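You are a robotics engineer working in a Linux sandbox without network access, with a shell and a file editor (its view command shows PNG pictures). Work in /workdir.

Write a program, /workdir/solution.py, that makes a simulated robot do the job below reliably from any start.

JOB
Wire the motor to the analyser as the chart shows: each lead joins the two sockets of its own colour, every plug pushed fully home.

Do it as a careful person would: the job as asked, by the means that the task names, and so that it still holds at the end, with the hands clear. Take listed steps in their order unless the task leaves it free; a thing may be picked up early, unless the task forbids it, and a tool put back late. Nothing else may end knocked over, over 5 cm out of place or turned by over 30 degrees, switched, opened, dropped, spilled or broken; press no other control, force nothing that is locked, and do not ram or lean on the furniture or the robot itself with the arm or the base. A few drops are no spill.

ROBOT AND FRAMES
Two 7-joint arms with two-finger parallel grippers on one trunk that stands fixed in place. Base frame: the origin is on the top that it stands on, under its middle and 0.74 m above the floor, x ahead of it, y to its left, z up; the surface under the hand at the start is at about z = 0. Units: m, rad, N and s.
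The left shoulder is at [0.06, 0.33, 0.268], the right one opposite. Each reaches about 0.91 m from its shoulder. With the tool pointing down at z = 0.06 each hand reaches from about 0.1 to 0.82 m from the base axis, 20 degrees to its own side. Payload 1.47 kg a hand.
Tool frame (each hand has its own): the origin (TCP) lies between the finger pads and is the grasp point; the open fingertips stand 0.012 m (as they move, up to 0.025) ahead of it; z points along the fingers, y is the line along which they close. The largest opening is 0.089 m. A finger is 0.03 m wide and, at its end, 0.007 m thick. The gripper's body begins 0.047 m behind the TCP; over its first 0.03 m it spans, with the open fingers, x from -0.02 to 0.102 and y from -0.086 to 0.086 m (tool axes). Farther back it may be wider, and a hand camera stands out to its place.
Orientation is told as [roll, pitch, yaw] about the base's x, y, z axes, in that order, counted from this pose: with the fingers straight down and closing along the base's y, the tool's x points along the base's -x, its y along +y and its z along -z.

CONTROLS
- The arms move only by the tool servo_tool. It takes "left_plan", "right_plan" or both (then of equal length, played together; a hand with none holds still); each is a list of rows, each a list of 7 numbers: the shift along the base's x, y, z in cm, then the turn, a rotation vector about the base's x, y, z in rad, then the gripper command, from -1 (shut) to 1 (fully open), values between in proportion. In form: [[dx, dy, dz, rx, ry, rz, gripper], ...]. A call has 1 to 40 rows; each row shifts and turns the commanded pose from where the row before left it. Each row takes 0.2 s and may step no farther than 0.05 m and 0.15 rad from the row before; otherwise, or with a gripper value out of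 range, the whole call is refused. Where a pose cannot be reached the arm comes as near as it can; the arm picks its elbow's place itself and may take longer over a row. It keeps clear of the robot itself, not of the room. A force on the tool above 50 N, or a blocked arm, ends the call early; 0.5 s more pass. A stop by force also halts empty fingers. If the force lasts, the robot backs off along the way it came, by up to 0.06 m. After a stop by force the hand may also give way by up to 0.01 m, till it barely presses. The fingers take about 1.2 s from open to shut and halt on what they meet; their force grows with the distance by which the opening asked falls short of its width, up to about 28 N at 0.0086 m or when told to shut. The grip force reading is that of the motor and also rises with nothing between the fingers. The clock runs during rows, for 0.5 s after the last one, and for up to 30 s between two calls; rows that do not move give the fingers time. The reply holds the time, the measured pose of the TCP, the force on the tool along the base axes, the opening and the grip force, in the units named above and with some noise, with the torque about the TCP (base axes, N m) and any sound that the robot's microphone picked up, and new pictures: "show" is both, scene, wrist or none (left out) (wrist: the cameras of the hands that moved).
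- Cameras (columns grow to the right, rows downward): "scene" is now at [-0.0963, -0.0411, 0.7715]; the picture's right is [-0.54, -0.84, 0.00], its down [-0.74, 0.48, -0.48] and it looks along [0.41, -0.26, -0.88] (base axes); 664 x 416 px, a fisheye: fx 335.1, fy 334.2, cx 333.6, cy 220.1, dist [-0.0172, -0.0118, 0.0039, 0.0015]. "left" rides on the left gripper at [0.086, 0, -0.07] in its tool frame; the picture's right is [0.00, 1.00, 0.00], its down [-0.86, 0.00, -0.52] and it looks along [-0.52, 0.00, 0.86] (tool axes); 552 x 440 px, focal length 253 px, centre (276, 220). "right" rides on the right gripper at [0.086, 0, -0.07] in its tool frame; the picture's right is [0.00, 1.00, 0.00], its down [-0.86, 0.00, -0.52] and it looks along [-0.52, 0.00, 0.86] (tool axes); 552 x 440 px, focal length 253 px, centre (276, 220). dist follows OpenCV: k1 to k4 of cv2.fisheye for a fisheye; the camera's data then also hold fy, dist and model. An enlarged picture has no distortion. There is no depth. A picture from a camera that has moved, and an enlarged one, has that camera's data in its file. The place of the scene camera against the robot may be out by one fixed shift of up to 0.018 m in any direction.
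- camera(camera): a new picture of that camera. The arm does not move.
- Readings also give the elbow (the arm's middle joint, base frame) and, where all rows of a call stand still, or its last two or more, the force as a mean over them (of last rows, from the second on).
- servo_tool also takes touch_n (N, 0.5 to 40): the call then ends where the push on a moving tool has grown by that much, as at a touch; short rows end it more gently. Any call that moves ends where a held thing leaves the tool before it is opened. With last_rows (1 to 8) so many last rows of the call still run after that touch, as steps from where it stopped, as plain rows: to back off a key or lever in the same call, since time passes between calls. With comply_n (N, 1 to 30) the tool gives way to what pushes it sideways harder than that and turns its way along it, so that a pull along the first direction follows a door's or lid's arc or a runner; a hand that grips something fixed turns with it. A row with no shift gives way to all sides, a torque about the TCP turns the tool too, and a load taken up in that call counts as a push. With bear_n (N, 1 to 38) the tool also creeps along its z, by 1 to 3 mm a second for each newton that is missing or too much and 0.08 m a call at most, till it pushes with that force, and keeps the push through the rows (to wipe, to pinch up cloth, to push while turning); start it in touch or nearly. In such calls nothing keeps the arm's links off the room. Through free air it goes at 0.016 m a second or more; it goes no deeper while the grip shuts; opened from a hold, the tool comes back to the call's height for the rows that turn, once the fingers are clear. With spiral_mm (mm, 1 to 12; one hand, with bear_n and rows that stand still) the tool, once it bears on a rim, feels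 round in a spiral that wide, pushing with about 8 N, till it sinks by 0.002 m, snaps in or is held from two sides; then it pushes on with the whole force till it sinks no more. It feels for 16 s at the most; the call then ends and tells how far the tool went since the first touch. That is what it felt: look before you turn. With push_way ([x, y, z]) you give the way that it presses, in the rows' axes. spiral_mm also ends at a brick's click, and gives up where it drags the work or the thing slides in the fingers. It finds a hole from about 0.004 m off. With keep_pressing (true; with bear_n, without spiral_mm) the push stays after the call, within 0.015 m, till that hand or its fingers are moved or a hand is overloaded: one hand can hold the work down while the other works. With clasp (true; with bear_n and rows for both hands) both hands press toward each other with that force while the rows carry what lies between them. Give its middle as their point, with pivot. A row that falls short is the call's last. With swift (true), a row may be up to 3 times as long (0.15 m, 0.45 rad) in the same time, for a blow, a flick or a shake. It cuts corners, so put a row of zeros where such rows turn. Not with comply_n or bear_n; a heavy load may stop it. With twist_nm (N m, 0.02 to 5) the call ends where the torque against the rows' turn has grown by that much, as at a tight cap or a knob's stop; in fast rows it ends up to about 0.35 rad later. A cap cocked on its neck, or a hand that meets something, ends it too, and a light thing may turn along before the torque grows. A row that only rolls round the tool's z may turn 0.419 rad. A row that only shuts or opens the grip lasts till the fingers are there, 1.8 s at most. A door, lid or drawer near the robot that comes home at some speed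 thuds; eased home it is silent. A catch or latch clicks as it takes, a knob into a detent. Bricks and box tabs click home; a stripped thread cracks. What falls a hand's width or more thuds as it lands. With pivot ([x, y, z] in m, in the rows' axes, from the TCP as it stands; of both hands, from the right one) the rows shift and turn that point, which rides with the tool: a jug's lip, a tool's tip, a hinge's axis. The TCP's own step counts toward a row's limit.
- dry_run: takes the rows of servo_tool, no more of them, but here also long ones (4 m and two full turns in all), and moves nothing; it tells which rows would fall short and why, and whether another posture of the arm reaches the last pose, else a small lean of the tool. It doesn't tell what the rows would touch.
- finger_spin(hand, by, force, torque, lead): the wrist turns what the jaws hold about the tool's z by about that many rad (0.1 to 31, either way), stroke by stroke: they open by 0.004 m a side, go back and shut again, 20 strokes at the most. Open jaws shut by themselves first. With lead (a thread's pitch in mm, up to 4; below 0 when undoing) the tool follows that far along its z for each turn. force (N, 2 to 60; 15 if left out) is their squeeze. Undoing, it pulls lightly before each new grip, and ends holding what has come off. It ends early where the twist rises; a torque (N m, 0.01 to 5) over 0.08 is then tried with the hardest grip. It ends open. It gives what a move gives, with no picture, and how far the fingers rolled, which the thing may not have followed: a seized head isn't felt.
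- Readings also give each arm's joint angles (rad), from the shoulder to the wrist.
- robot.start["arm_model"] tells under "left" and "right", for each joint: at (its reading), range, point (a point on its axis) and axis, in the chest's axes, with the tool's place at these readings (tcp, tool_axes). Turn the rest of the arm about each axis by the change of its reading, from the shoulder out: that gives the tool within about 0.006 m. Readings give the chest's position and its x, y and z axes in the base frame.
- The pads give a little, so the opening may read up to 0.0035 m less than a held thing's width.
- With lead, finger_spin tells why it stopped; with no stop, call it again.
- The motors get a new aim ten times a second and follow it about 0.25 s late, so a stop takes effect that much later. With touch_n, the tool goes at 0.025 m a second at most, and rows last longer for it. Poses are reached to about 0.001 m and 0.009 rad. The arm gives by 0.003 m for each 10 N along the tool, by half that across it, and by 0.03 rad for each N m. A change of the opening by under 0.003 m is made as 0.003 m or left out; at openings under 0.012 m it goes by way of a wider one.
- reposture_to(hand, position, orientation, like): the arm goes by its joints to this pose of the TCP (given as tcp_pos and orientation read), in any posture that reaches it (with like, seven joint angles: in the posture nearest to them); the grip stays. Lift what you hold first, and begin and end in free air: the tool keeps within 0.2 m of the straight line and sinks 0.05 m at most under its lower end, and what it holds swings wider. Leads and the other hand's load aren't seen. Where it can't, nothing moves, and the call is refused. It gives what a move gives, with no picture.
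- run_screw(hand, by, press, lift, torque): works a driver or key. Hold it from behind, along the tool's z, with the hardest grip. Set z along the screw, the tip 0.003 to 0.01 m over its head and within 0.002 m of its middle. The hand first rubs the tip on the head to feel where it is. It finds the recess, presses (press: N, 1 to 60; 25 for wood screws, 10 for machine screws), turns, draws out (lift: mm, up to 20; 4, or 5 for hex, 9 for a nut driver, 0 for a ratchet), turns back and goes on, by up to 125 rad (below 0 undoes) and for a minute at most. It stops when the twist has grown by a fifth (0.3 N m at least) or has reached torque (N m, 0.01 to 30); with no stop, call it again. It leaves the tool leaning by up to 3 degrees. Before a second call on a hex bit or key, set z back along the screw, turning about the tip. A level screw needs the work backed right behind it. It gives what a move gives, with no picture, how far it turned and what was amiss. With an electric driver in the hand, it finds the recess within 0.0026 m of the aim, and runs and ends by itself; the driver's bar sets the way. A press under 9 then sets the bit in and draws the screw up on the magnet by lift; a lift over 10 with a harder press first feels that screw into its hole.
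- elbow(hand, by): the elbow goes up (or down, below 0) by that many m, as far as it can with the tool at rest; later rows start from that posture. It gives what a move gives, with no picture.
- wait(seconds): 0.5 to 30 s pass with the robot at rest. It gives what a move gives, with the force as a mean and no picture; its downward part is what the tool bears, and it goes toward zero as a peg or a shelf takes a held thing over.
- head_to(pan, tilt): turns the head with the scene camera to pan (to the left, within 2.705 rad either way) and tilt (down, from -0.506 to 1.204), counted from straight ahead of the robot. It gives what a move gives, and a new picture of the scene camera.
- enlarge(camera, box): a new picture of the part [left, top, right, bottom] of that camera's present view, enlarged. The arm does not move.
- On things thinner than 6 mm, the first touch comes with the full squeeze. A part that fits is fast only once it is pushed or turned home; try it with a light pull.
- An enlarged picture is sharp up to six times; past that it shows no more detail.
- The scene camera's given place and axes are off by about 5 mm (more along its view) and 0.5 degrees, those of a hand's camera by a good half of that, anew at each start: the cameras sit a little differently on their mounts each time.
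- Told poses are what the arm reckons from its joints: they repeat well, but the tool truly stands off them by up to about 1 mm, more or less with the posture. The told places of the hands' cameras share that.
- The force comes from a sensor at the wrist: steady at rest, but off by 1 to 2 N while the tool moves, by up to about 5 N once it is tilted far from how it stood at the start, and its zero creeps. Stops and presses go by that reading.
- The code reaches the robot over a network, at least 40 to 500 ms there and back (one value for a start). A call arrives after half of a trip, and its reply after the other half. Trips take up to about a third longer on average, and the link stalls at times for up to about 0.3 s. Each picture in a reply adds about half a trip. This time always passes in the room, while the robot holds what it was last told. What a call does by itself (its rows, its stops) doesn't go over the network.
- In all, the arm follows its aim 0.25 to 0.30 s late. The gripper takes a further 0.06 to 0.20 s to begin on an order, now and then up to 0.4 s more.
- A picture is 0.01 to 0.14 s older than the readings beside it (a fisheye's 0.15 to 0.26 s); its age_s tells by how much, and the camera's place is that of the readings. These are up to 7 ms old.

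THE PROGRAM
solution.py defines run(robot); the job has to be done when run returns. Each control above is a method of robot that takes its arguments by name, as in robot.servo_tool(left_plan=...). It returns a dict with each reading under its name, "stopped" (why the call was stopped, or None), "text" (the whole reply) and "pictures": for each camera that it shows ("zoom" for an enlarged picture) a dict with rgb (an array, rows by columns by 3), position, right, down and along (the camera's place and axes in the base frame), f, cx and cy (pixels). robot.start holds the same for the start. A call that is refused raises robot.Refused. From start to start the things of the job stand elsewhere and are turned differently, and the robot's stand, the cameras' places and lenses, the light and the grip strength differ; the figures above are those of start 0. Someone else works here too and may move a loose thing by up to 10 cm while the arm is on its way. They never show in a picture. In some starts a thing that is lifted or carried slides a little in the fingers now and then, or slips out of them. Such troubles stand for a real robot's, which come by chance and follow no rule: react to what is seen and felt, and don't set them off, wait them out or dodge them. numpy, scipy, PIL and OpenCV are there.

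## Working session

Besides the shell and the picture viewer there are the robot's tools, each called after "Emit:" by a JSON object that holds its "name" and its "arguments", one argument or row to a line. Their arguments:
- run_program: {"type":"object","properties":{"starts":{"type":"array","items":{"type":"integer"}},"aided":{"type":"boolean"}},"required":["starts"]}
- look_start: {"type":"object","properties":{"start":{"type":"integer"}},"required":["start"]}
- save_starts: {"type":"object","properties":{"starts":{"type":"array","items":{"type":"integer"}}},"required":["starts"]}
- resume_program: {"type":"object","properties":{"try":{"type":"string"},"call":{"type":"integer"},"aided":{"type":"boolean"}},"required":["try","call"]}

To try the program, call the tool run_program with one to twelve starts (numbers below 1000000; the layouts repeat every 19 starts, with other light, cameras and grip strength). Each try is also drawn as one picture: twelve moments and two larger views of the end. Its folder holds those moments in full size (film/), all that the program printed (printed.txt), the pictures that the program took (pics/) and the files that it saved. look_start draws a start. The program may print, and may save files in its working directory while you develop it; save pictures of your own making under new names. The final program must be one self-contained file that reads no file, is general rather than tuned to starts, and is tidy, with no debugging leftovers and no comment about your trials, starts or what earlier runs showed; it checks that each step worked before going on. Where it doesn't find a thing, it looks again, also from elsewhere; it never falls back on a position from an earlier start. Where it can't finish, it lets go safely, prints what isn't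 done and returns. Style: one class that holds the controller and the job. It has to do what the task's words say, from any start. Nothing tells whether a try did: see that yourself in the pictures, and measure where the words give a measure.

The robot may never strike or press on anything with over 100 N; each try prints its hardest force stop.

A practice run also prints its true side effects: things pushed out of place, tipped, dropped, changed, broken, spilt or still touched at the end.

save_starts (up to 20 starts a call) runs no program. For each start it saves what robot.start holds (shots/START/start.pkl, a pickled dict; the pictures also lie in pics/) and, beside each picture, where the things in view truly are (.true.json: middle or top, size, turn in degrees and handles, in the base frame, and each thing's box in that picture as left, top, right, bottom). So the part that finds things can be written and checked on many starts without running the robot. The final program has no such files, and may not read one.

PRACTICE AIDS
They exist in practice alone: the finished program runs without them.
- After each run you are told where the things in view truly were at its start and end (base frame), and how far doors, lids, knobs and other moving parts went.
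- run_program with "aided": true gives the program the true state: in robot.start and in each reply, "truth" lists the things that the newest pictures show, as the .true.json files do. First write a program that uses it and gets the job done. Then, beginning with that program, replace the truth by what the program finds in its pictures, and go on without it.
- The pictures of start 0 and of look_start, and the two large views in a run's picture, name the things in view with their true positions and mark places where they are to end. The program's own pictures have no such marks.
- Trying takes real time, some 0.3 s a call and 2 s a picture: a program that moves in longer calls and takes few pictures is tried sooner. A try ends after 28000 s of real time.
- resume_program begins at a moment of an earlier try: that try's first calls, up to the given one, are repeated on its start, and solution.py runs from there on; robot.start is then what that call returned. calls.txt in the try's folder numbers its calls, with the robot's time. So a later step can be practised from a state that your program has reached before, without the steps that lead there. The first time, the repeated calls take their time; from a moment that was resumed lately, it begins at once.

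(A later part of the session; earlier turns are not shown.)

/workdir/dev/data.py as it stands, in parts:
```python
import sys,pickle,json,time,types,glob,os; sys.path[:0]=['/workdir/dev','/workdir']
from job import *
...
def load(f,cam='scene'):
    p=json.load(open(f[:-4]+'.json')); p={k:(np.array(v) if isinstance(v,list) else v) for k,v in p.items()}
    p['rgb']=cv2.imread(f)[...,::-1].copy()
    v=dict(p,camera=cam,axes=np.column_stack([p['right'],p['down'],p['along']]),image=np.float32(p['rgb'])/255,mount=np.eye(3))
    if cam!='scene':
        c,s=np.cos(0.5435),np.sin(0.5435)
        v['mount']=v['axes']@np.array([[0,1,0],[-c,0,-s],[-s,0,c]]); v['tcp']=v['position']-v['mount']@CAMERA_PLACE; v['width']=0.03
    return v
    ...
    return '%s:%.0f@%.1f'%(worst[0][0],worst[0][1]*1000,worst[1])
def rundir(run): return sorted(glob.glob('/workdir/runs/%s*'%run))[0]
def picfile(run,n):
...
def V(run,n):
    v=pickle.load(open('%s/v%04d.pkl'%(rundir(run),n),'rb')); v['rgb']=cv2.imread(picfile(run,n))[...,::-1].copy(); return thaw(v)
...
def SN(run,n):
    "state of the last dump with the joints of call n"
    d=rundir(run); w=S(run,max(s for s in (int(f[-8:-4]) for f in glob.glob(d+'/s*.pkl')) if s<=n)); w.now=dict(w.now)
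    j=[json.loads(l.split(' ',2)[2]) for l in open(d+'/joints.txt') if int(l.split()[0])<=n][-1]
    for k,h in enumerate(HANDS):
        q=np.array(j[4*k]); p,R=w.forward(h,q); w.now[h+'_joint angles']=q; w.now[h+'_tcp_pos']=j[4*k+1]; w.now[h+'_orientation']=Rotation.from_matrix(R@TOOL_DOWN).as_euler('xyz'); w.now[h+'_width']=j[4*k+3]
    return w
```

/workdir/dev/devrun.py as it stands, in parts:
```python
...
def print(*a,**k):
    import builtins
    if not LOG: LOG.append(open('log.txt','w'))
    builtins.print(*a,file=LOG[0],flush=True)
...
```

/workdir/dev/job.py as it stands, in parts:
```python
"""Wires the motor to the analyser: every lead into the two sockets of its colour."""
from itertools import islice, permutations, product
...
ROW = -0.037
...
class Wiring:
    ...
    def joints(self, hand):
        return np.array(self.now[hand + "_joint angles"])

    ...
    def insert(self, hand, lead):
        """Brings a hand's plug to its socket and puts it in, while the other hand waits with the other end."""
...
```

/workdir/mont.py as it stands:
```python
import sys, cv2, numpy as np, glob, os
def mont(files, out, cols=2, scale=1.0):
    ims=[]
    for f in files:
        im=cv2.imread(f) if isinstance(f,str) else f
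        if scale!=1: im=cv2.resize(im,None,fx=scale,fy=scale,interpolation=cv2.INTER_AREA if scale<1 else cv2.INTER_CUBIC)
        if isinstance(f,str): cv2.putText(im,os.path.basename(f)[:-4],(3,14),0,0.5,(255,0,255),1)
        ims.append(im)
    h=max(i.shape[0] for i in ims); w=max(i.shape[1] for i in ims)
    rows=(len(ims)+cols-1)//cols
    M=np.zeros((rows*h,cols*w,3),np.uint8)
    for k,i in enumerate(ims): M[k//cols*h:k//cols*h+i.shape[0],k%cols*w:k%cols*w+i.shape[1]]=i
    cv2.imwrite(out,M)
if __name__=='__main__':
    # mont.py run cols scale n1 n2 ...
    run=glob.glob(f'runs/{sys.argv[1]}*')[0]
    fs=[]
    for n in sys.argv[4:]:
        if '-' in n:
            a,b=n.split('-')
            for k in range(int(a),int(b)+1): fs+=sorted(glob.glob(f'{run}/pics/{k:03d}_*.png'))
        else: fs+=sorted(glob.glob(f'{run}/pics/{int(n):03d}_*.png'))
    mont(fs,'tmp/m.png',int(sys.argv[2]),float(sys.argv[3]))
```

View /workdir/tmp/m.png

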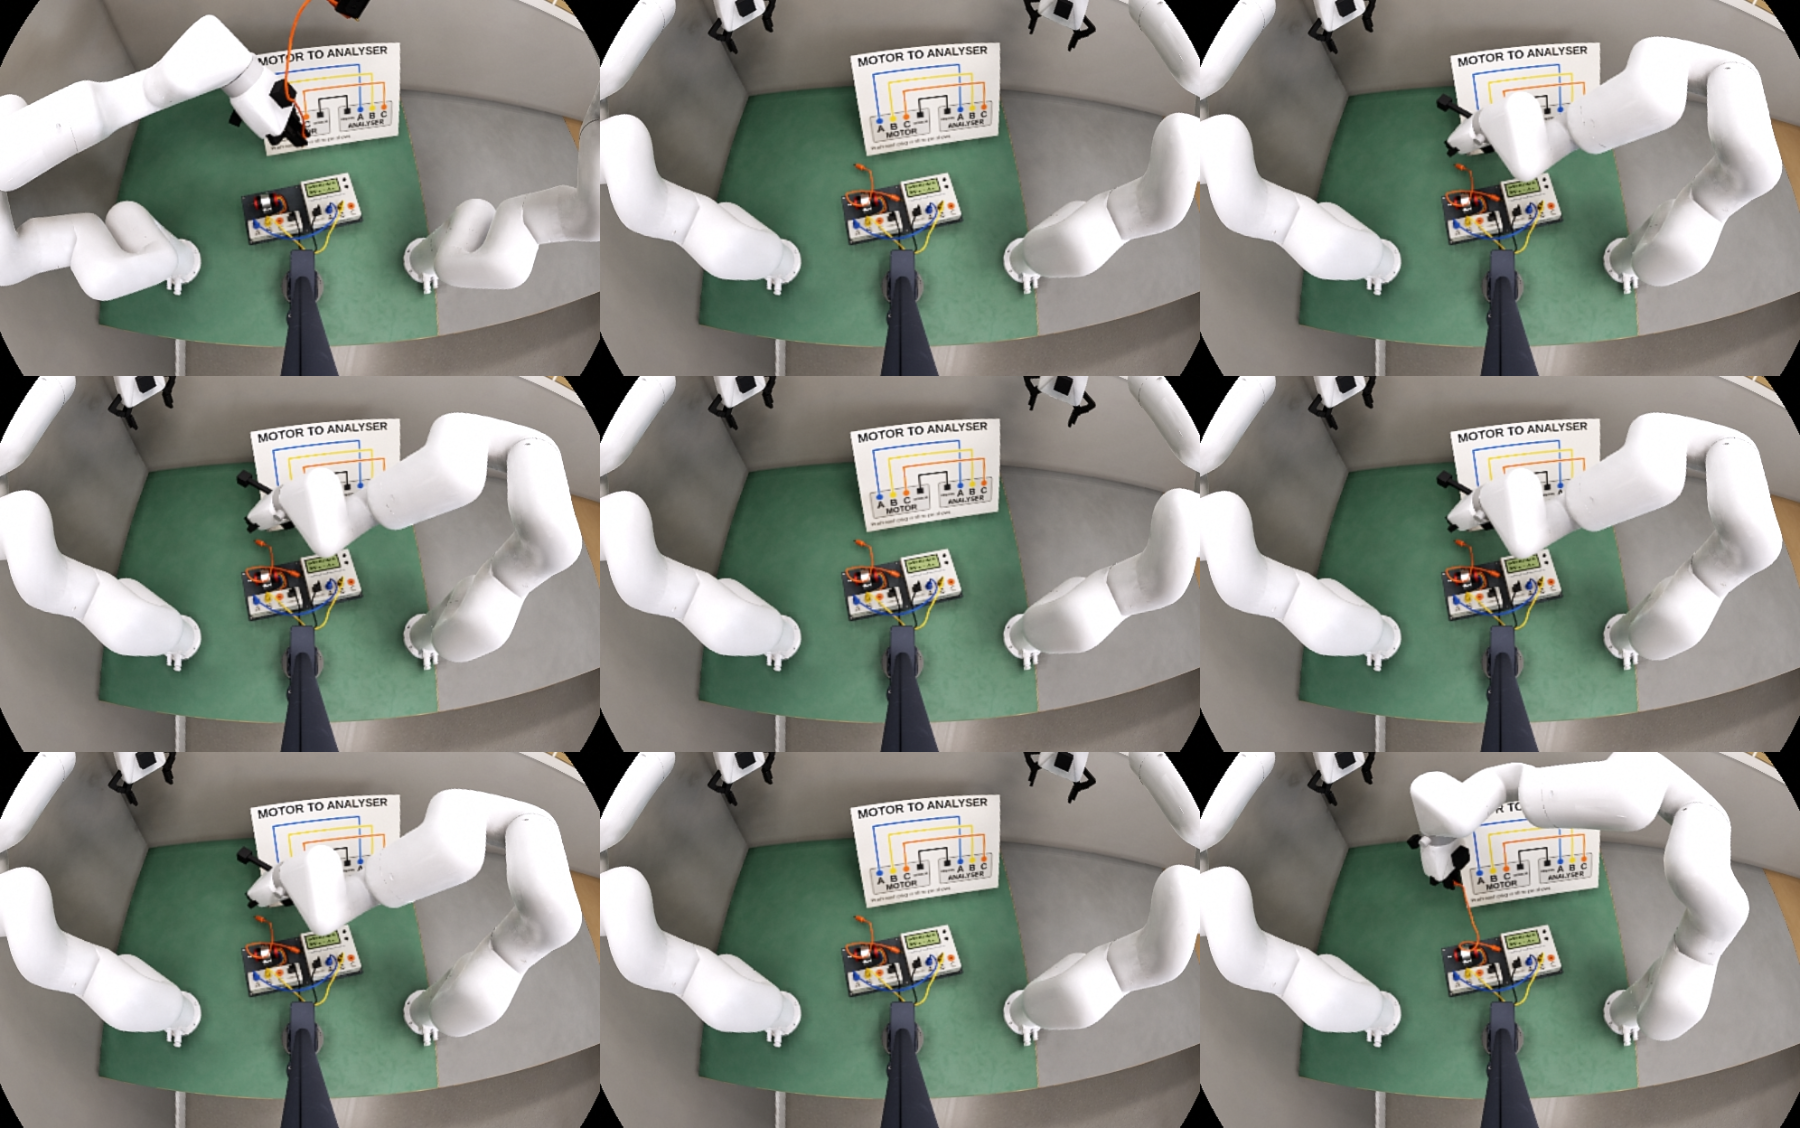

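```bash
cd /workdir; python3 - <<'E'
import json
for l in open('runs/064_start140/joints.txt'):
    n,k,r=l.split(' ',2); n=int(n)
    if 676<=n<=696:
        r=json.loads(r); print(n,k,r[1],r[2],r[3],'|',r[5],r[6],r[7])
E
grep -h "left the tool" runs/0[56]*/log.txt | grep -c stop; grep -l thud runs/0[4-6]*/log.txt; sed -n 690,696p runs/064_start140/calls.txt
```

```text
676 servo_tool [0.2525, 0.0108, 0.2908] [1.4, 0.2, 1.5] 0.0128 | [0.2517, -0.0609, 0.5869] [0.1, -1.9, -0.6] 0.0128
677 servo_tool [0.2525, 0.0109, 0.2908] [1.3, 0.3, 1.4] 0.0128 | [0.2502, -0.061, 0.5879] [0.4, -1.8, -0.8] 0.0128
679 wait [0.2525, 0.0109, 0.2907] [1.2, 0.1, 1.5] 0.0128 | [0.2502, -0.0611, 0.5879] [0.6, -1.9, -0.5] 0.0128
681 servo_tool [0.252, 0.0191, 0.3376] [1.2, 0.2, 1.4] 0.0128 | [0.2502, -0.061, 0.5879] [0.5, -1.9, -0.7] 0.0128
682 servo_tool [0.2519, 0.0278, 0.3841] [1.1, 0.0, 1.3] 0.0128 | [0.2502, -0.061, 0.5879] [0.6, -1.8, -0.7] 0.0128
683 servo_tool [0.2517, 0.0277, 0.3837] [1.1, 0.1, 1.1] 0.0128 | [0.2626, -0.0787, 0.548] [0.5, -1.4, -1.4] 0.0128
684 servo_tool [0.2517, 0.0277, 0.3837] [1.0, 0.0, 1.1] 0.0128 | [0.275, -0.0951, 0.5091] [0.7, -2.0, -0.9] 0.0128
685 servo_tool [0.2517, 0.0277, 0.3837] [1.0, 0.1, 1.1] 0.0128 | [0.288, -0.1128, 0.4698] [0.8, -2.4, -0.6] 0.0128
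686 servo_tool [0.2517, 0.0277, 0.3837] [1.1, 0.1, 1.1] 0.0128 | [0.3001, -0.1302, 0.4293] [0.8, -2.2, -0.6] 0.0128
687 servo_tool [0.2515, 0.0365, 0.4298] [1.0, 0.4, 1.1] 0.0128 | [0.3001, -0.13, 0.4295] [0.7, -2.3, -0.7] 0.0128
688 servo_tool [0.2508, 0.0447, 0.4773] [0.8, 0.1, 1.3] 0.0029 | [0.3001, -0.13, 0.4295] [0.6, -2.0, -0.5] 0.0128
689 servo_tool [0.2507, 0.0537, 0.5232] [1.2, 0.0, 0.8] 0.0029 | [0.3001, -0.13, 0.4295] [0.7, -1.7, -0.5] 0.0128
690 servo_tool [0.2497, 0.062, 0.5695] [1.1, -0.3, 0.2] 0.0029 | [0.3001, -0.1299, 0.4297] [0.4, -1.1, 0.5] 0.0128
691 servo_tool [0.2495, 0.0621, 0.5698] [0.9, 0.5, 0.9] 0.0029 | [0.3001, -0.1299, 0.4296] [0.6, -2.0, -0.4] 0.0189
692 servo_tool [0.2495, 0.0621, 0.5697] [1.0, 0.5, 0.8] 0.0029 | [0.3001, -0.1299, 0.4295] [0.8, -2.1, -0.4] 0.089
693 servo_tool [0.2495, 0.0621, 0.5697] [0.9, 0.4, 0.9] 0.0029 | [0.2999, -0.1904, 0.429] [0.6, -2.0, -0.8] 0.089
694 servo_tool [0.2495, 0.062, 0.5697] [0.9, 0.4, 1.1] 0.0189 | [0.2997, -0.19, 0.4293] [0.7, -2.2, -0.7] 0.089
695 reposture_to [0.2497, 0.0621, 0.5697] [0.9, 0.4, 1.1] 0.0189 | [0.4677, -0.3446, 0.4109] [-0.2, -1.5, 0.0] 0.089
696 servo_tool [0.2496, 0.0621, 0.5696] [0.9, 0.4, 1.0] 0.0883 | [0.4673, -0.3443, 0.4108] [0.0, -1.7, 0.0] 0.089
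12
runs/042_start41/log.txt
runs/047_start57/log.txt
runs/050_start64/log.txt
runs/058_start87/log.txt
runs/060_start105/log.txt
runs/064_start140/log.txt
690 1473.4 s servo_tool
691 1475.0 s servo_tool
692 1477.3 s servo_tool
693 1478.7 s servo_tool
694 1480.4 s servo_tool
695 1482.5 s reposture_to
696 1484.8 s servo_tool
```

```bash
cd /workdir; python3 - <<'E'
import json,glob,collections
C=collections.Counter()
for f in glob.glob('runs/0[5-6]*/joints.txt'):
    last=[1,1]
    for l in open(f):
        n,k,r=l.split(' ',2); r=json.loads(r)
        for i,w in enumerate((r[3],r[7])):
            if w<0.009 and abs(w-last[i])>0.0005: C[round(w,4)]+=1
            last[i]=w
print(sorted(C.items()))
E
awk '{n=substr($1,2)+0} n>=880&&n<=990' runs/064_start144/log.txt | cut -c1-200 | head -24; grep -h GAPS runs/064_start144/log.txt
```

```text
[(0.0, 12), (0.0027, 1), (0.0029, 2), (0.0032, 2), (0.0036, 4), (0.0037, 1), (0.0038, 1), (0.004, 1), (0.0064, 1)]
#888 t1602 GAPS left blu 1.7(0.19) bla 0.5(0.17) yel 0.0(0.30) ora 0.5(0.36)
#892 t1609 GAPS right blu 0.0(0.29) bla 0.3(0.25) yel 0.0(0.31) ora 0.0(0.31)
#893 t1610 == 
#895 t1610 stock bla0 yel0 blu0 ora0 0.1s
#898 t1612 == blue
#904 t1628   touch 8 [0.2081 0.0981 0.083 ] [0.4 1.7 1.5]
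   #906 ['heard: pop']
#908 t1642 UNPLUGGED left
#909 t1643 == blue
#918 t1670 look [-11.5 -0.9 36.4] b36.4  err [-0.1  1.2  0.9] true yaw258 tilt89 z10.9 way [17.6 -0.3] blind [-0.4 -1.5] [0.17 0.35 0.67 0.95 0.21]
#928 t1684 peck [-0.2 -0.2 -1.7]
#930 t1691 RAKED
#942 t1708 peck [ 0.2  0.1 -1.6]
#943 t1708 look [-11.7 -0.8 36.3] b36.9  err [-0.1  1.   0.9] true yaw258 tilt89 z0.9 way [ 9.8 -0.1] blind [ 9.3 -1.4] [0.21 0.31 0.62 0.92 0.23]
#953 t1724 peck [ 0.4 -0.  -8.4]
#959 t1731   press 13 False z0 86.7 0.0:0,0,4 0.0:-1,1,7 -0.3:0,2,9 -1.1:-1,2,12 -1.5:-1,1,15 -0.4:2,-2,-0
   #966 ['heard: snap']
#967 t1740   press 18 True z0 86.3 0.0:0,-1,4 -0.1:-1,0,7 -0.2:-1,1,11 -0.6:0,2,12 -1.1:-1,0,15 -4.7:0,-1,8 -4.7:1,-3,-3
#968 t1740 IN ('blue', 'motor') | err [-1.1 -0.3 -1. ] true yaw258 tilt89
#977 t1763 GAPS left bla 0.5(0.16) yel 0.0(0.29) ora 0.5(0.35) blu 0.0(0.15)
#981 t1770 GAPS right blu 0.0(0.28) bla 0.3(0.24) yel 0.1(0.28) ora 0.0(0.30)
#982 t1771 == 
#984 t1771 stock bla0 yel0 blu0 ora0 0.1s
#987 t1771 end 8 {'black': 0, 'yellow': 0, 'blue': 1, 'orange': 0}
#230 t404 GAPS left blu 0.0(0.07)
#234 t410 GAPS right blu 0.0(0.31)
#479 t874 GAPS left blu 0.5(0.18) bla 0.0(0.12)
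#483 t883 GAPS right blu 0.0(0.27) bla 0.0(0.22)
#685 t1243 GAPS left blu 0.0(0.19) bla 0.4(0.12) yel 0.0(0.29)
#689 t1250 GAPS right blu 0.0(0.30) bla 0.2(0.25) yel 0.0(0.31)
#888 t1602 GAPS left blu 1.7(0.19) bla 0.5(0.17) yel 0.0(0.30) ora 0.5(0.36)
#892 t1609 GAPS right blu 0.0(0.29) bla 0.3(0.25) yel 0.0(0.31) ora 0.0(0.31)
#977 t1763 GAPS left bla 0.5(0.16) yel 0.0(0.29) ora 0.5(0.35) blu 0.0(0.15)
#981 t1770 GAPS right blu 0.0(0.28) bla 0.3(0.24) yel 0.1(0.28) ora 0.0(0.30)
```

```bash
cd /workdir; cat > gaps.py <<'E'
# truth of plug heights at the last inspections
import sys; sys.path.insert(0,'/workdir/dev')
from data import *
for d in sorted(glob.glob('runs/%s*'%sys.argv[1])):
    T={}; s=pickle.load(open(sorted(glob.glob(d+'/s*.pkl'))[-1],'rb'))[0]; o,R=s['rig']
    for f in sorted(glob.glob(d+'/v*.pkl'))[-8:]:
        for t in pickle.load(open(f,'rb'))['truth'] or []:
            if 'plug' in t['name']:
                c=(np.array(t['centre'])-o)@R; b='motor' if c[1]>0 else 'analyser'; l=t['name'].split()[0].replace('sensor','black')
                T[l,b]='%.0f%s'%(c[2]*1000,'' if np.hypot(c[0]-ROW,c[1]-s['sockets'][l,b])<0.003 else '!')
    print(d[5:],len(T),' '.join('%s:%s'%(k[0][:3],v) for k,v in sorted(T.items())))
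E
python3 gaps.py 064; python3 - <<'E'
import sys; sys.path.insert(0,'/workdir/dev')
from data import *
v=V('064_start144',886) if os.path.exists('runs/064_start144/v0886.pkl') else None
print([ (t['name'],t['centre']) for t in v['truth'] if 'blue phase plug' in t['name']])
ims=[v['rgb'][...,::-1]]
for run,n in (('064_start125',437),('064_start141',230)): ims.append(V(run,n)['rgb'][...,::-1])
mont(ims,'tmp/m.png',3,1)
E
```

```text
064_start116 8 bla:57 bla:57 blu:55 blu:55 ora:55 ora:55 yel:55 yel:54
064_start121 8 bla:57 bla:57 blu:55 blu:55 ora:55 ora:54 yel:55 yel:55
064_start122 8 bla:57 bla:57 blu:55 blu:54 ora:54 ora:55 yel:55 yel:55
064_start123 8 bla:57 bla:57 blu:54 blu:54 ora:54 ora:55 yel:55 yel:55
064_start125 8 bla:57 bla:57 blu:55 blu:54 ora:55 ora:54 yel:54 yel:55
064_start128 8 bla:57 bla:58 blu:55 blu:55 ora:55 ora:54 yel:55 yel:55
064_start136 8 bla:57 bla:57 blu:55 blu:55 ora:55 ora:55 yel:55 yel:54
064_start140 8 bla:58 bla:57 blu:55 blu:54 ora:56 ora:55 yel:55 yel:55
064_start141 8 bla:57 bla:58 blu:54 blu:55 ora:56 ora:55 yel:55 yel:56
064_start144 8 bla:57 bla:57 blu:54 blu:55 ora:54 ora:56 yel:55 yel:54
064_start160 8 bla:57 bla:58 blu:55 blu:54 ora:55 ora:55 yel:56 yel:54
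064_start163 8 bla:57 bla:57 blu:54 blu:55 ora:55 ora:54 yel:55 yel:55Traceback (most recent call last):
  File "<stdin>", line 4, in <module>
TypeError: 'NoneType' object is not subscriptable
```

View /workdir/tmp/m.png

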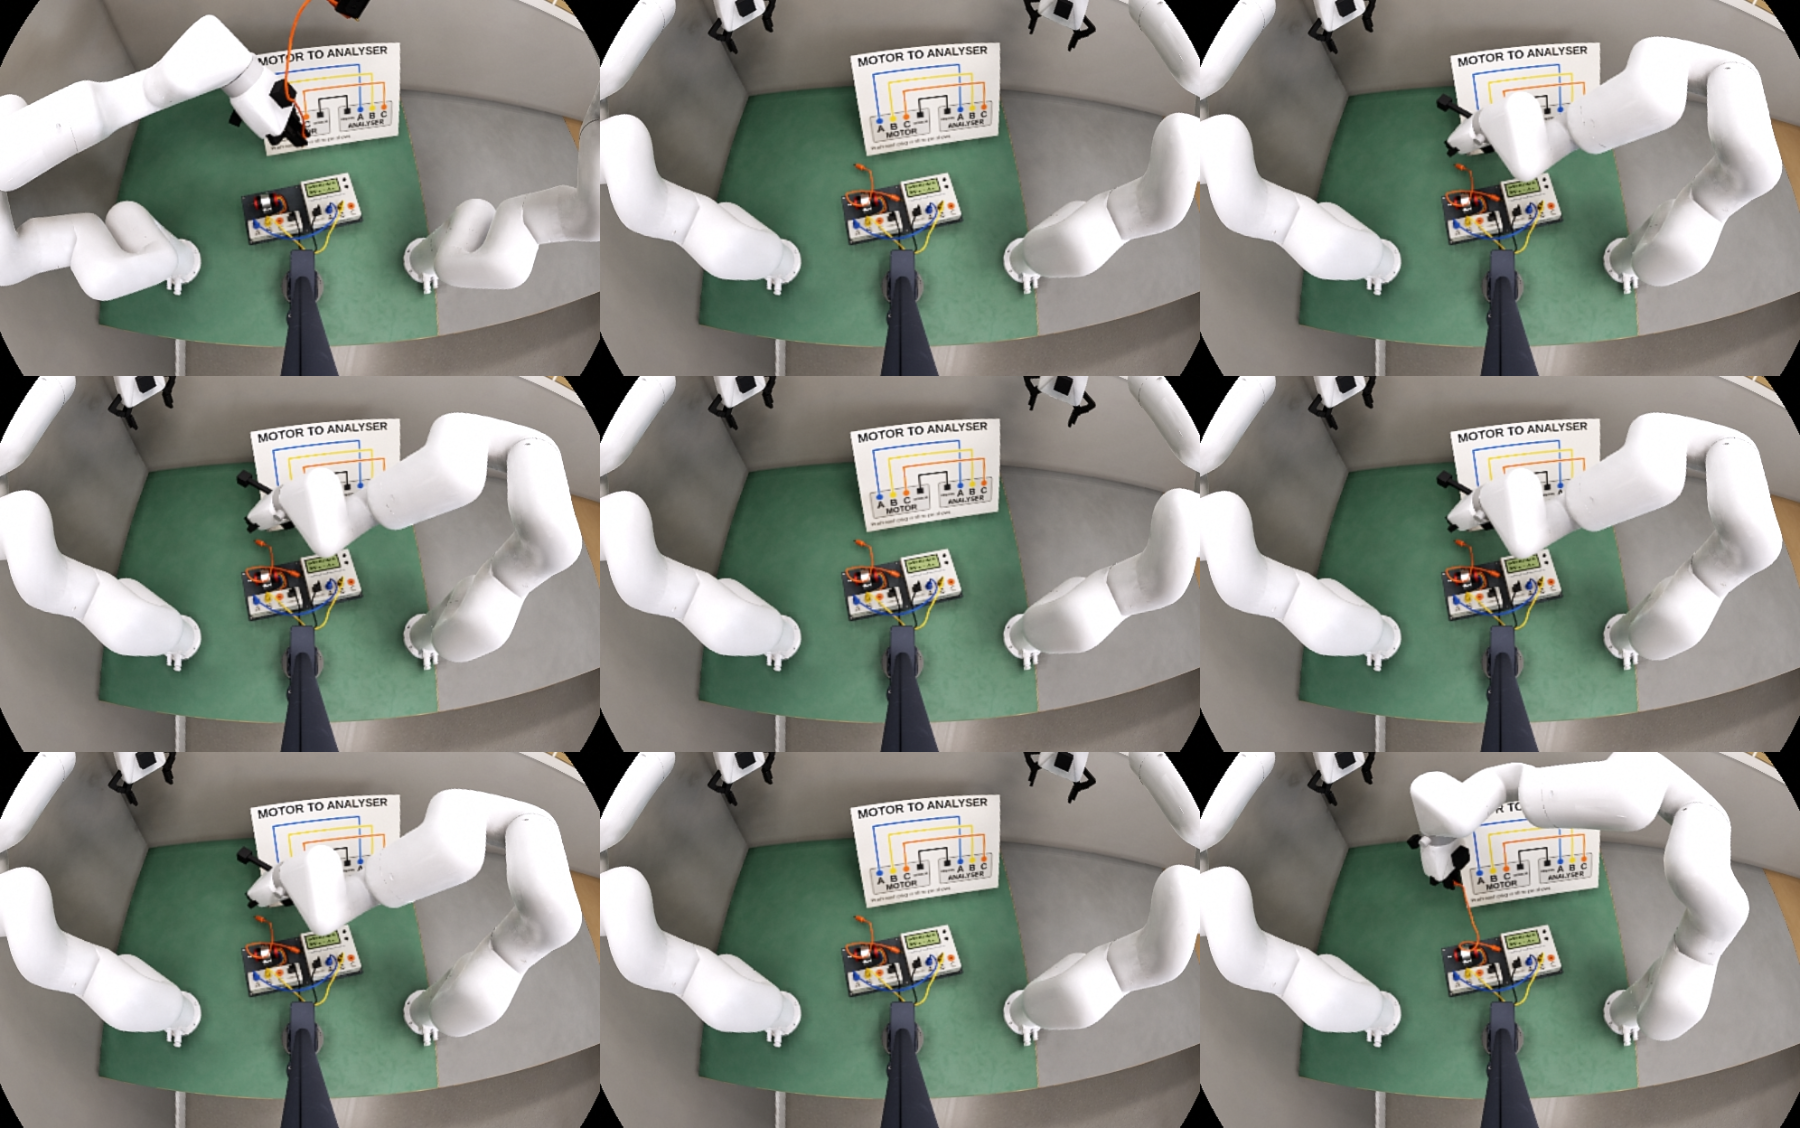

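```bash
cd /workdir; python3 - <<'E'
import sys; sys.path.insert(0,'/workdir/dev')
from data import *
def last(run,n): return V(run,max(k for k in (int(f[-8:-4]) for f in glob.glob('runs/%s/v*.pkl'%run)) if k<=n))
v=last('064_start144',888)
print(v['n'],[ (t['name'],t['centre']) for t in v['truth'] if 'blue phase plug' in t['name']])
ims=[v['rgb'][...,::-1]]
for run,n in (('064_start125',437),('064_start141',230)):
    v=last(run,n); ims.append(v['rgb'][...,::-1]); w=SN(run,n); o,R=w.rig
    print([(((np.array(t['corners'])-o)@R-(ROW,0,0))*1000).round().astype(int).tolist() for t in v['truth'] if t['name']=='sensor lead'])
mont(ims,'tmp/m.png',3,1)
E
```

```text
887 [('blue phase plug', [0.16, -0.083, 0.054]), ('blue phase plug', [0.198, 0.101, 0.056])]
[[[-110, -21, 58], [1, -30, 78], [3, 37, 97], [-109, 6, 56]]]
[[[-95, 23, 31], [-100, -15, 48], [3, -31, 82], [2, 37, 92]]]
```

View /workdir/tmp/m.png

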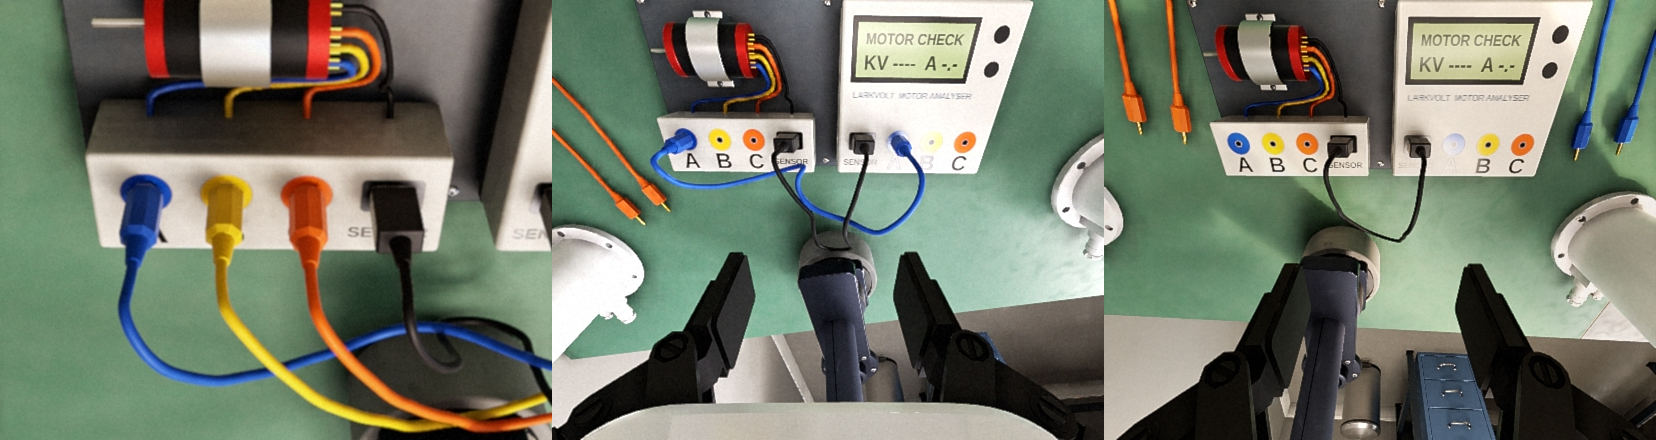

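```bash
cd /workdir; cat > creep.py <<'E'
import sys; sys.path.insert(0,'/workdir/dev')
from data import *
for run in sys.argv[1:]:
    d=rundir(run); s=pickle.load(open(sorted(glob.glob(d+'/s*.pkl'))[-1],'rb'))[0]; o,R=s['rig']; T={}
    for f in sorted(glob.glob(d+'/v*.pkl')):
        for t in pickle.load(open(f,'rb'))['truth'] or []:
            if 'plug' in t['name']:
                c=(np.array(t['centre'])-o)@R; b='motor' if c[1]>0 else 'analyser'; l=t['name'].split()[0].replace('sensor','black')
                if np.hypot(c[0]-ROW,c[1]-s['sockets'][l,b])<0.003 and c[2]<0.06:
                    L=T.setdefault((l,b),[]); x=(round(c[2]*1000),round(t['tilt']),t.get('top_z'))
                    if not L or L[-1][1]!=x: L.append((f[-8:-4],x)); last=t
    print(run)
    for k,L in T.items(): print('  ',k[0][:3],k[1][:3],' '.join('%s:%d/%d/%s'%(n,*x) for n,x in L))
print(last)
E
python3 creep.py 064_start144 064_start141 064_start160
```

```text
064_start144
   blu ana 0146:59/2/None 0165:54/1/None 0172:54/0/None 0414:54/1/None 0423:54/0/None 0910:54/1/None 0931:54/0/None
   blu mot 0220:56/1/None 0371:56/0/None 0960:59/1/None 0968:55/1/None
   bla ana 0405:57/1/None 0452:57/0/None 0475:57/3/None 0591:57/2/None
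   bla mot 0461:57/4/None 0591:57/3/None 0628:57/2/None 0831:57/0/None
   yel mot 0620:59/2/None 0628:54/2/None 0635:54/1/None 0684:54/0/None 0831:54/1/None 0887:54/0/None 0918:54/1/None 0943:54/0/None
   yel ana 0675:55/1/None 0840:55/0/None
   ora mot 0823:56/1/None 0840:56/0/None
   ora ana 0871:59/1/None 0879:54/1/None 0918:54/0/None
064_start141
   bla ana 0161:57/2/None 0178:57/1/None 0230:57/3/None 0346:57/2/None 0384:57/1/None
   bla mot 0216:58/3/None 0230:58/4/None 0850:58/1/None
   yel ana 0384:55/0/None 0391:55/1/None 0448:55/0/None 0600:55/1/None 0766:55/0/None 0854:55/1/None
   yel mot 0429:59/1/None 0436:55/1/None 0576:55/0/None 0591:55/1/None 0655:55/0/None 0850:56/1/None
   blu mot 0584:55/1/None 0600:55/0/None
   blu ana 0647:54/1/None 0783:54/0/None
   ora ana 0783:59/1/None 0790:56/1/None 0805:56/0/None
   ora mot 0834:59/1/None 0842:55/1/None
064_start160
   bla ana 0179:57/5/None 0186:57/4/None 0194:57/3/None 0202:57/2/None 0219:57/1/None 0240:57/3/None
   bla mot 0226:58/2/None 0378:58/1/None
   yel ana 0378:59/1/None 0385:56/1/None 0771:56/0/None 0875:56/1/None
   yel mot 0430:59/1/None 0438:54/1/None 0559:54/0/None 0871:54/1/None
   blu mot 0578:59/2/None 0586:54/2/None 0593:54/1/None 0602:54/0/None
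   blu ana 0651:55/1/None 0789:55/0/None
   ora ana 0808:55/1/None 0823:55/0/None
   ora mot 0855:59/0/None 0863:55/0/None 0871:55/1/None
{'name': 'yellow phase plug', 'centre': [0.172, -0.132, 0.056], 'size': [0.013, 0.013, 0.048], 'yaw': -133.0, 'tilt': 1, 'foot_top_z': [0.031, 0.08]}
```

```bash
cd /workdir; cat > depth.py <<'E'
import sys,re; sys.path.insert(0,'/workdir/dev')
from data import *
rows=[]
for d in sorted(glob.glob('runs/06[04]*')):
    L=open(d+'/log.txt').read().split('\n'); s=pickle.load(open(sorted(glob.glob(d+'/s*.pkl'))[-1],'rb'))[0]; o,R=s['rig']
    for i,l in enumerate(L):
        a=l.split()
        if len(a)>3 and a[2]=='IN':
            n=int(a[0][1:]); sock=tuple(re.findall(r"'(\w+)'",l)[:2]); pr=[x for x in L[:i] if ' press ' in x][-1]
            v=pickle.load(open(d+'/v%04d.pkl'%n,'rb')); p=o+R@(ROW,s['sockets'][sock],0.055)
            T=[t for t in v['truth'] if 'plug' in t['name'] and np.linalg.norm(p-t['centre'])<0.008]
            if T: rows.append((sock[0]=='black',T[0]['centre'][2]+sum(T[0]['foot_top_z']),T[0]['centre'][2],T[0]['foot_top_z'],d[5:8]+d[14:],n,' '.join(pr.split()[3:5]+pr.split()[-4:])))
rows.sort()
import collections; print(collections.Counter((r[0],r[2],*r[3]) for r in rows))
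for k in (0,1):
    Rr=[r for r in rows if r[0]==k]
    for r in Rr[::len(Rr)//(16 if not k else 8)]+Rr[-4:]: print(*r[2:])
E
python3 depth.py
```

```text
Counter({(False, 0.055, 0.031, 0.079): 70, (False, 0.054, 0.03, 0.078): 35, (True, 0.057, 0.035, 0.079): 19, (False, 0.055, 0.03, 0.079): 16, (False, 0.054, 0.03, 0.079): 14, (True, 0.057, 0.036, 0.079): 11, (True, 0.058, 0.036, 0.079): 7, (True, 0.057, 0.035, 0.078): 6, (False, 0.055, 0.031, 0.08): 5, (True, 0.058, 0.036, 0.08): 5, (False, 0.056, 0.031, 0.08): 4, (False, 0.056, 0.032, 0.08): 2})
0.054 [0.03, 0.078] 060102 363 18 True -1.0:-1,-0,13 -3.5:1,-1,8 -4.6:1,2,8 -4.5:1,-1,0
0.054 [0.03, 0.078] 060113 825 18 True -0.1:-1,1,13 -0.5:-2,-0,14 -4.2:-0,1,8 -4.2:3,0,-1
0.054 [0.03, 0.078] 06095 902 18 True -0.5:-2,2,14 -1.0:-2,2,17 -4.7:0,0,11 -4.7:2,-3,-0
0.054 [0.03, 0.078] 064125 787 18 True -1.1:-1,1,13 -3.7:-0,-0,8 -5.2:-0,-0,8 -5.1:2,-2,0
0.054 [0.03, 0.079] 060106 923 18 True -0.6:-1,-2,14 -0.9:-2,-0,16 -4.6:-1,1,8 -4.5:1,3,0
0.054 [0.03, 0.079] 064125 578 18 True -1.0:-2,0,15 -3.0:1,-1,9 -4.3:0,1,8 -4.3:0,-1,0
0.055 [0.03, 0.079] 064116 780 18 True 0.0:-1,1,12 -0.1:-2,0,15 -3.9:-1,-1,9 -3.8:1,-2,0
0.055 [0.03, 0.079] 064163 146 18 True -0.5:-2,0,12 -0.8:-1,-0,14 -4.7:-0,1,8 -4.6:1,3,0
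0.055 [0.031, 0.079] 060105 660 18 True -0.1:-2,0,12 -0.5:-2,-2,14 -3.7:0,1,8 -3.7:1,3,0
0.055 [0.031, 0.079] 060111 373 18 True 0.0:-1,0,12 -0.4:-1,-2,14 -3.6:-0,0,8 -3.6:2,3,-0
0.055 [0.031, 0.079] 060117 394 18 True -0.1:-0,-2,12 -0.4:-1,-1,14 -3.6:0,0,8 -3.6:2,2,-1
0.055 [0.031, 0.079] 06095 264 13 True -1.4:-0,-0,12 -1.5:-1,-1,13 -5.0:0,1,8 -5.0:2,3,-0
0.055 [0.031, 0.079] 064121 566 18 True -0.3:-1,-2,13 -0.6:-1,-1,14 -4.0:0,1,8 -3.9:1,2,-0
0.055 [0.031, 0.079] 064128 390 18 True -0.2:-1,-2,12 -0.4:-1,-0,14 -3.8:-1,1,8 -3.9:2,3,0
0.055 [0.031, 0.079] 064140 420 18 True -0.2:-2,-2,12 -0.4:-1,-1,14 -3.6:-0,-0,8 -3.5:2,2,-1
0.055 [0.031, 0.08] 060102 731 18 True -0.7:-2,1,13 -0.8:-1,0,13 -3.6:1,1,8 -3.5:2,-2,-0
0.056 [0.032, 0.08] 064140 893 13 True -0.9:-1,0,11 -1.8:-2,-0,13 -4.3:-1,1,7 -4.2:1,2,-0
0.056 [0.031, 0.08] 064144 221 13 True -1.2:-1,1,12 -1.6:-1,1,13 -4.3:-0,0,8 -4.2:2,-2,-0
0.056 [0.031, 0.08] 064160 385 18 True -0.2:0,0,12 -0.7:-0,0,13 -3.2:1,1,8 -3.1:3,0,0
0.056 [0.032, 0.08] 064140 893 13 True -0.9:-1,0,11 -1.8:-2,-0,13 -4.3:-1,1,7 -4.2:1,2,-0
0.056 [0.032, 0.08] 064144 824 13 True -1.0:-1,1,11 -1.4:-1,1,12 -4.4:-0,0,8 -4.3:1,-2,0
0.057 [0.035, 0.078] 060105 453 18 True -0.5:-1,-2,14 -0.6:-1,0,14 -4.4:-0,1,10 -4.4:3,1,-3
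0.057 [0.035, 0.079] 060101 148 18 True -0.5:-0,-2,13 -1.2:-0,-1,15 -4.9:0,1,8 -4.9:0,1,1
0.057 [0.035, 0.079] 060110 604 18 True -0.7:-0,2,14 -0.9:-0,2,14 -4.7:1,-0,8 -4.7:2,-2,0
0.057 [0.035, 0.079] 064122 176 18 True -0.5:-1,-0,12 -1.1:-0,-1,15 -4.7:-1,1,8 -4.6:0,4,-0
0.057 [0.035, 0.079] 064163 400 18 True -0.4:-1,2,12 -0.8:-1,1,15 -4.3:-0,-1,8 -4.2:1,-3,-0
0.057 [0.036, 0.079] 064125 423 18 True -0.1:0,1,12 -0.4:-1,2,16 -3.1:-0,0,9 -3.0:2,-3,0
0.058 [0.036, 0.079] 060102 219 18 True 0.0:-0,-2,10 -0.1:-1,-1,13 -3.2:1,0,8 -3.2:2,4,-3
0.058 [0.036, 0.079] 064136 147 18 True 0.0:-0,-1,9 -0.1:0,-1,14 -3.2:0,0,8 -3.2:0,3,0
0.058 [0.036, 0.08] 064128 238 18 True -0.2:-0,3,14 -0.6:-1,2,16 -3.3:-1,0,12 -3.2:2,-4,-3
0.058 [0.036, 0.08] 064140 208 30 True -0.3:-2,-2,12 -0.3:-2,-2,14 -3.7:-1,-1,8 -3.6:-0,2,0
0.058 [0.036, 0.08] 064141 216 18 True -0.1:-0,0,12 -0.3:-1,1,14 -3.3:0,-1,8 -3.3:2,-3,-1
0.058 [0.036, 0.08] 064160 226 18 True -0.2:0,2,10 -1.2:-1,1,14 -3.7:-0,-0,8 -3.6:1,-3,-0
```

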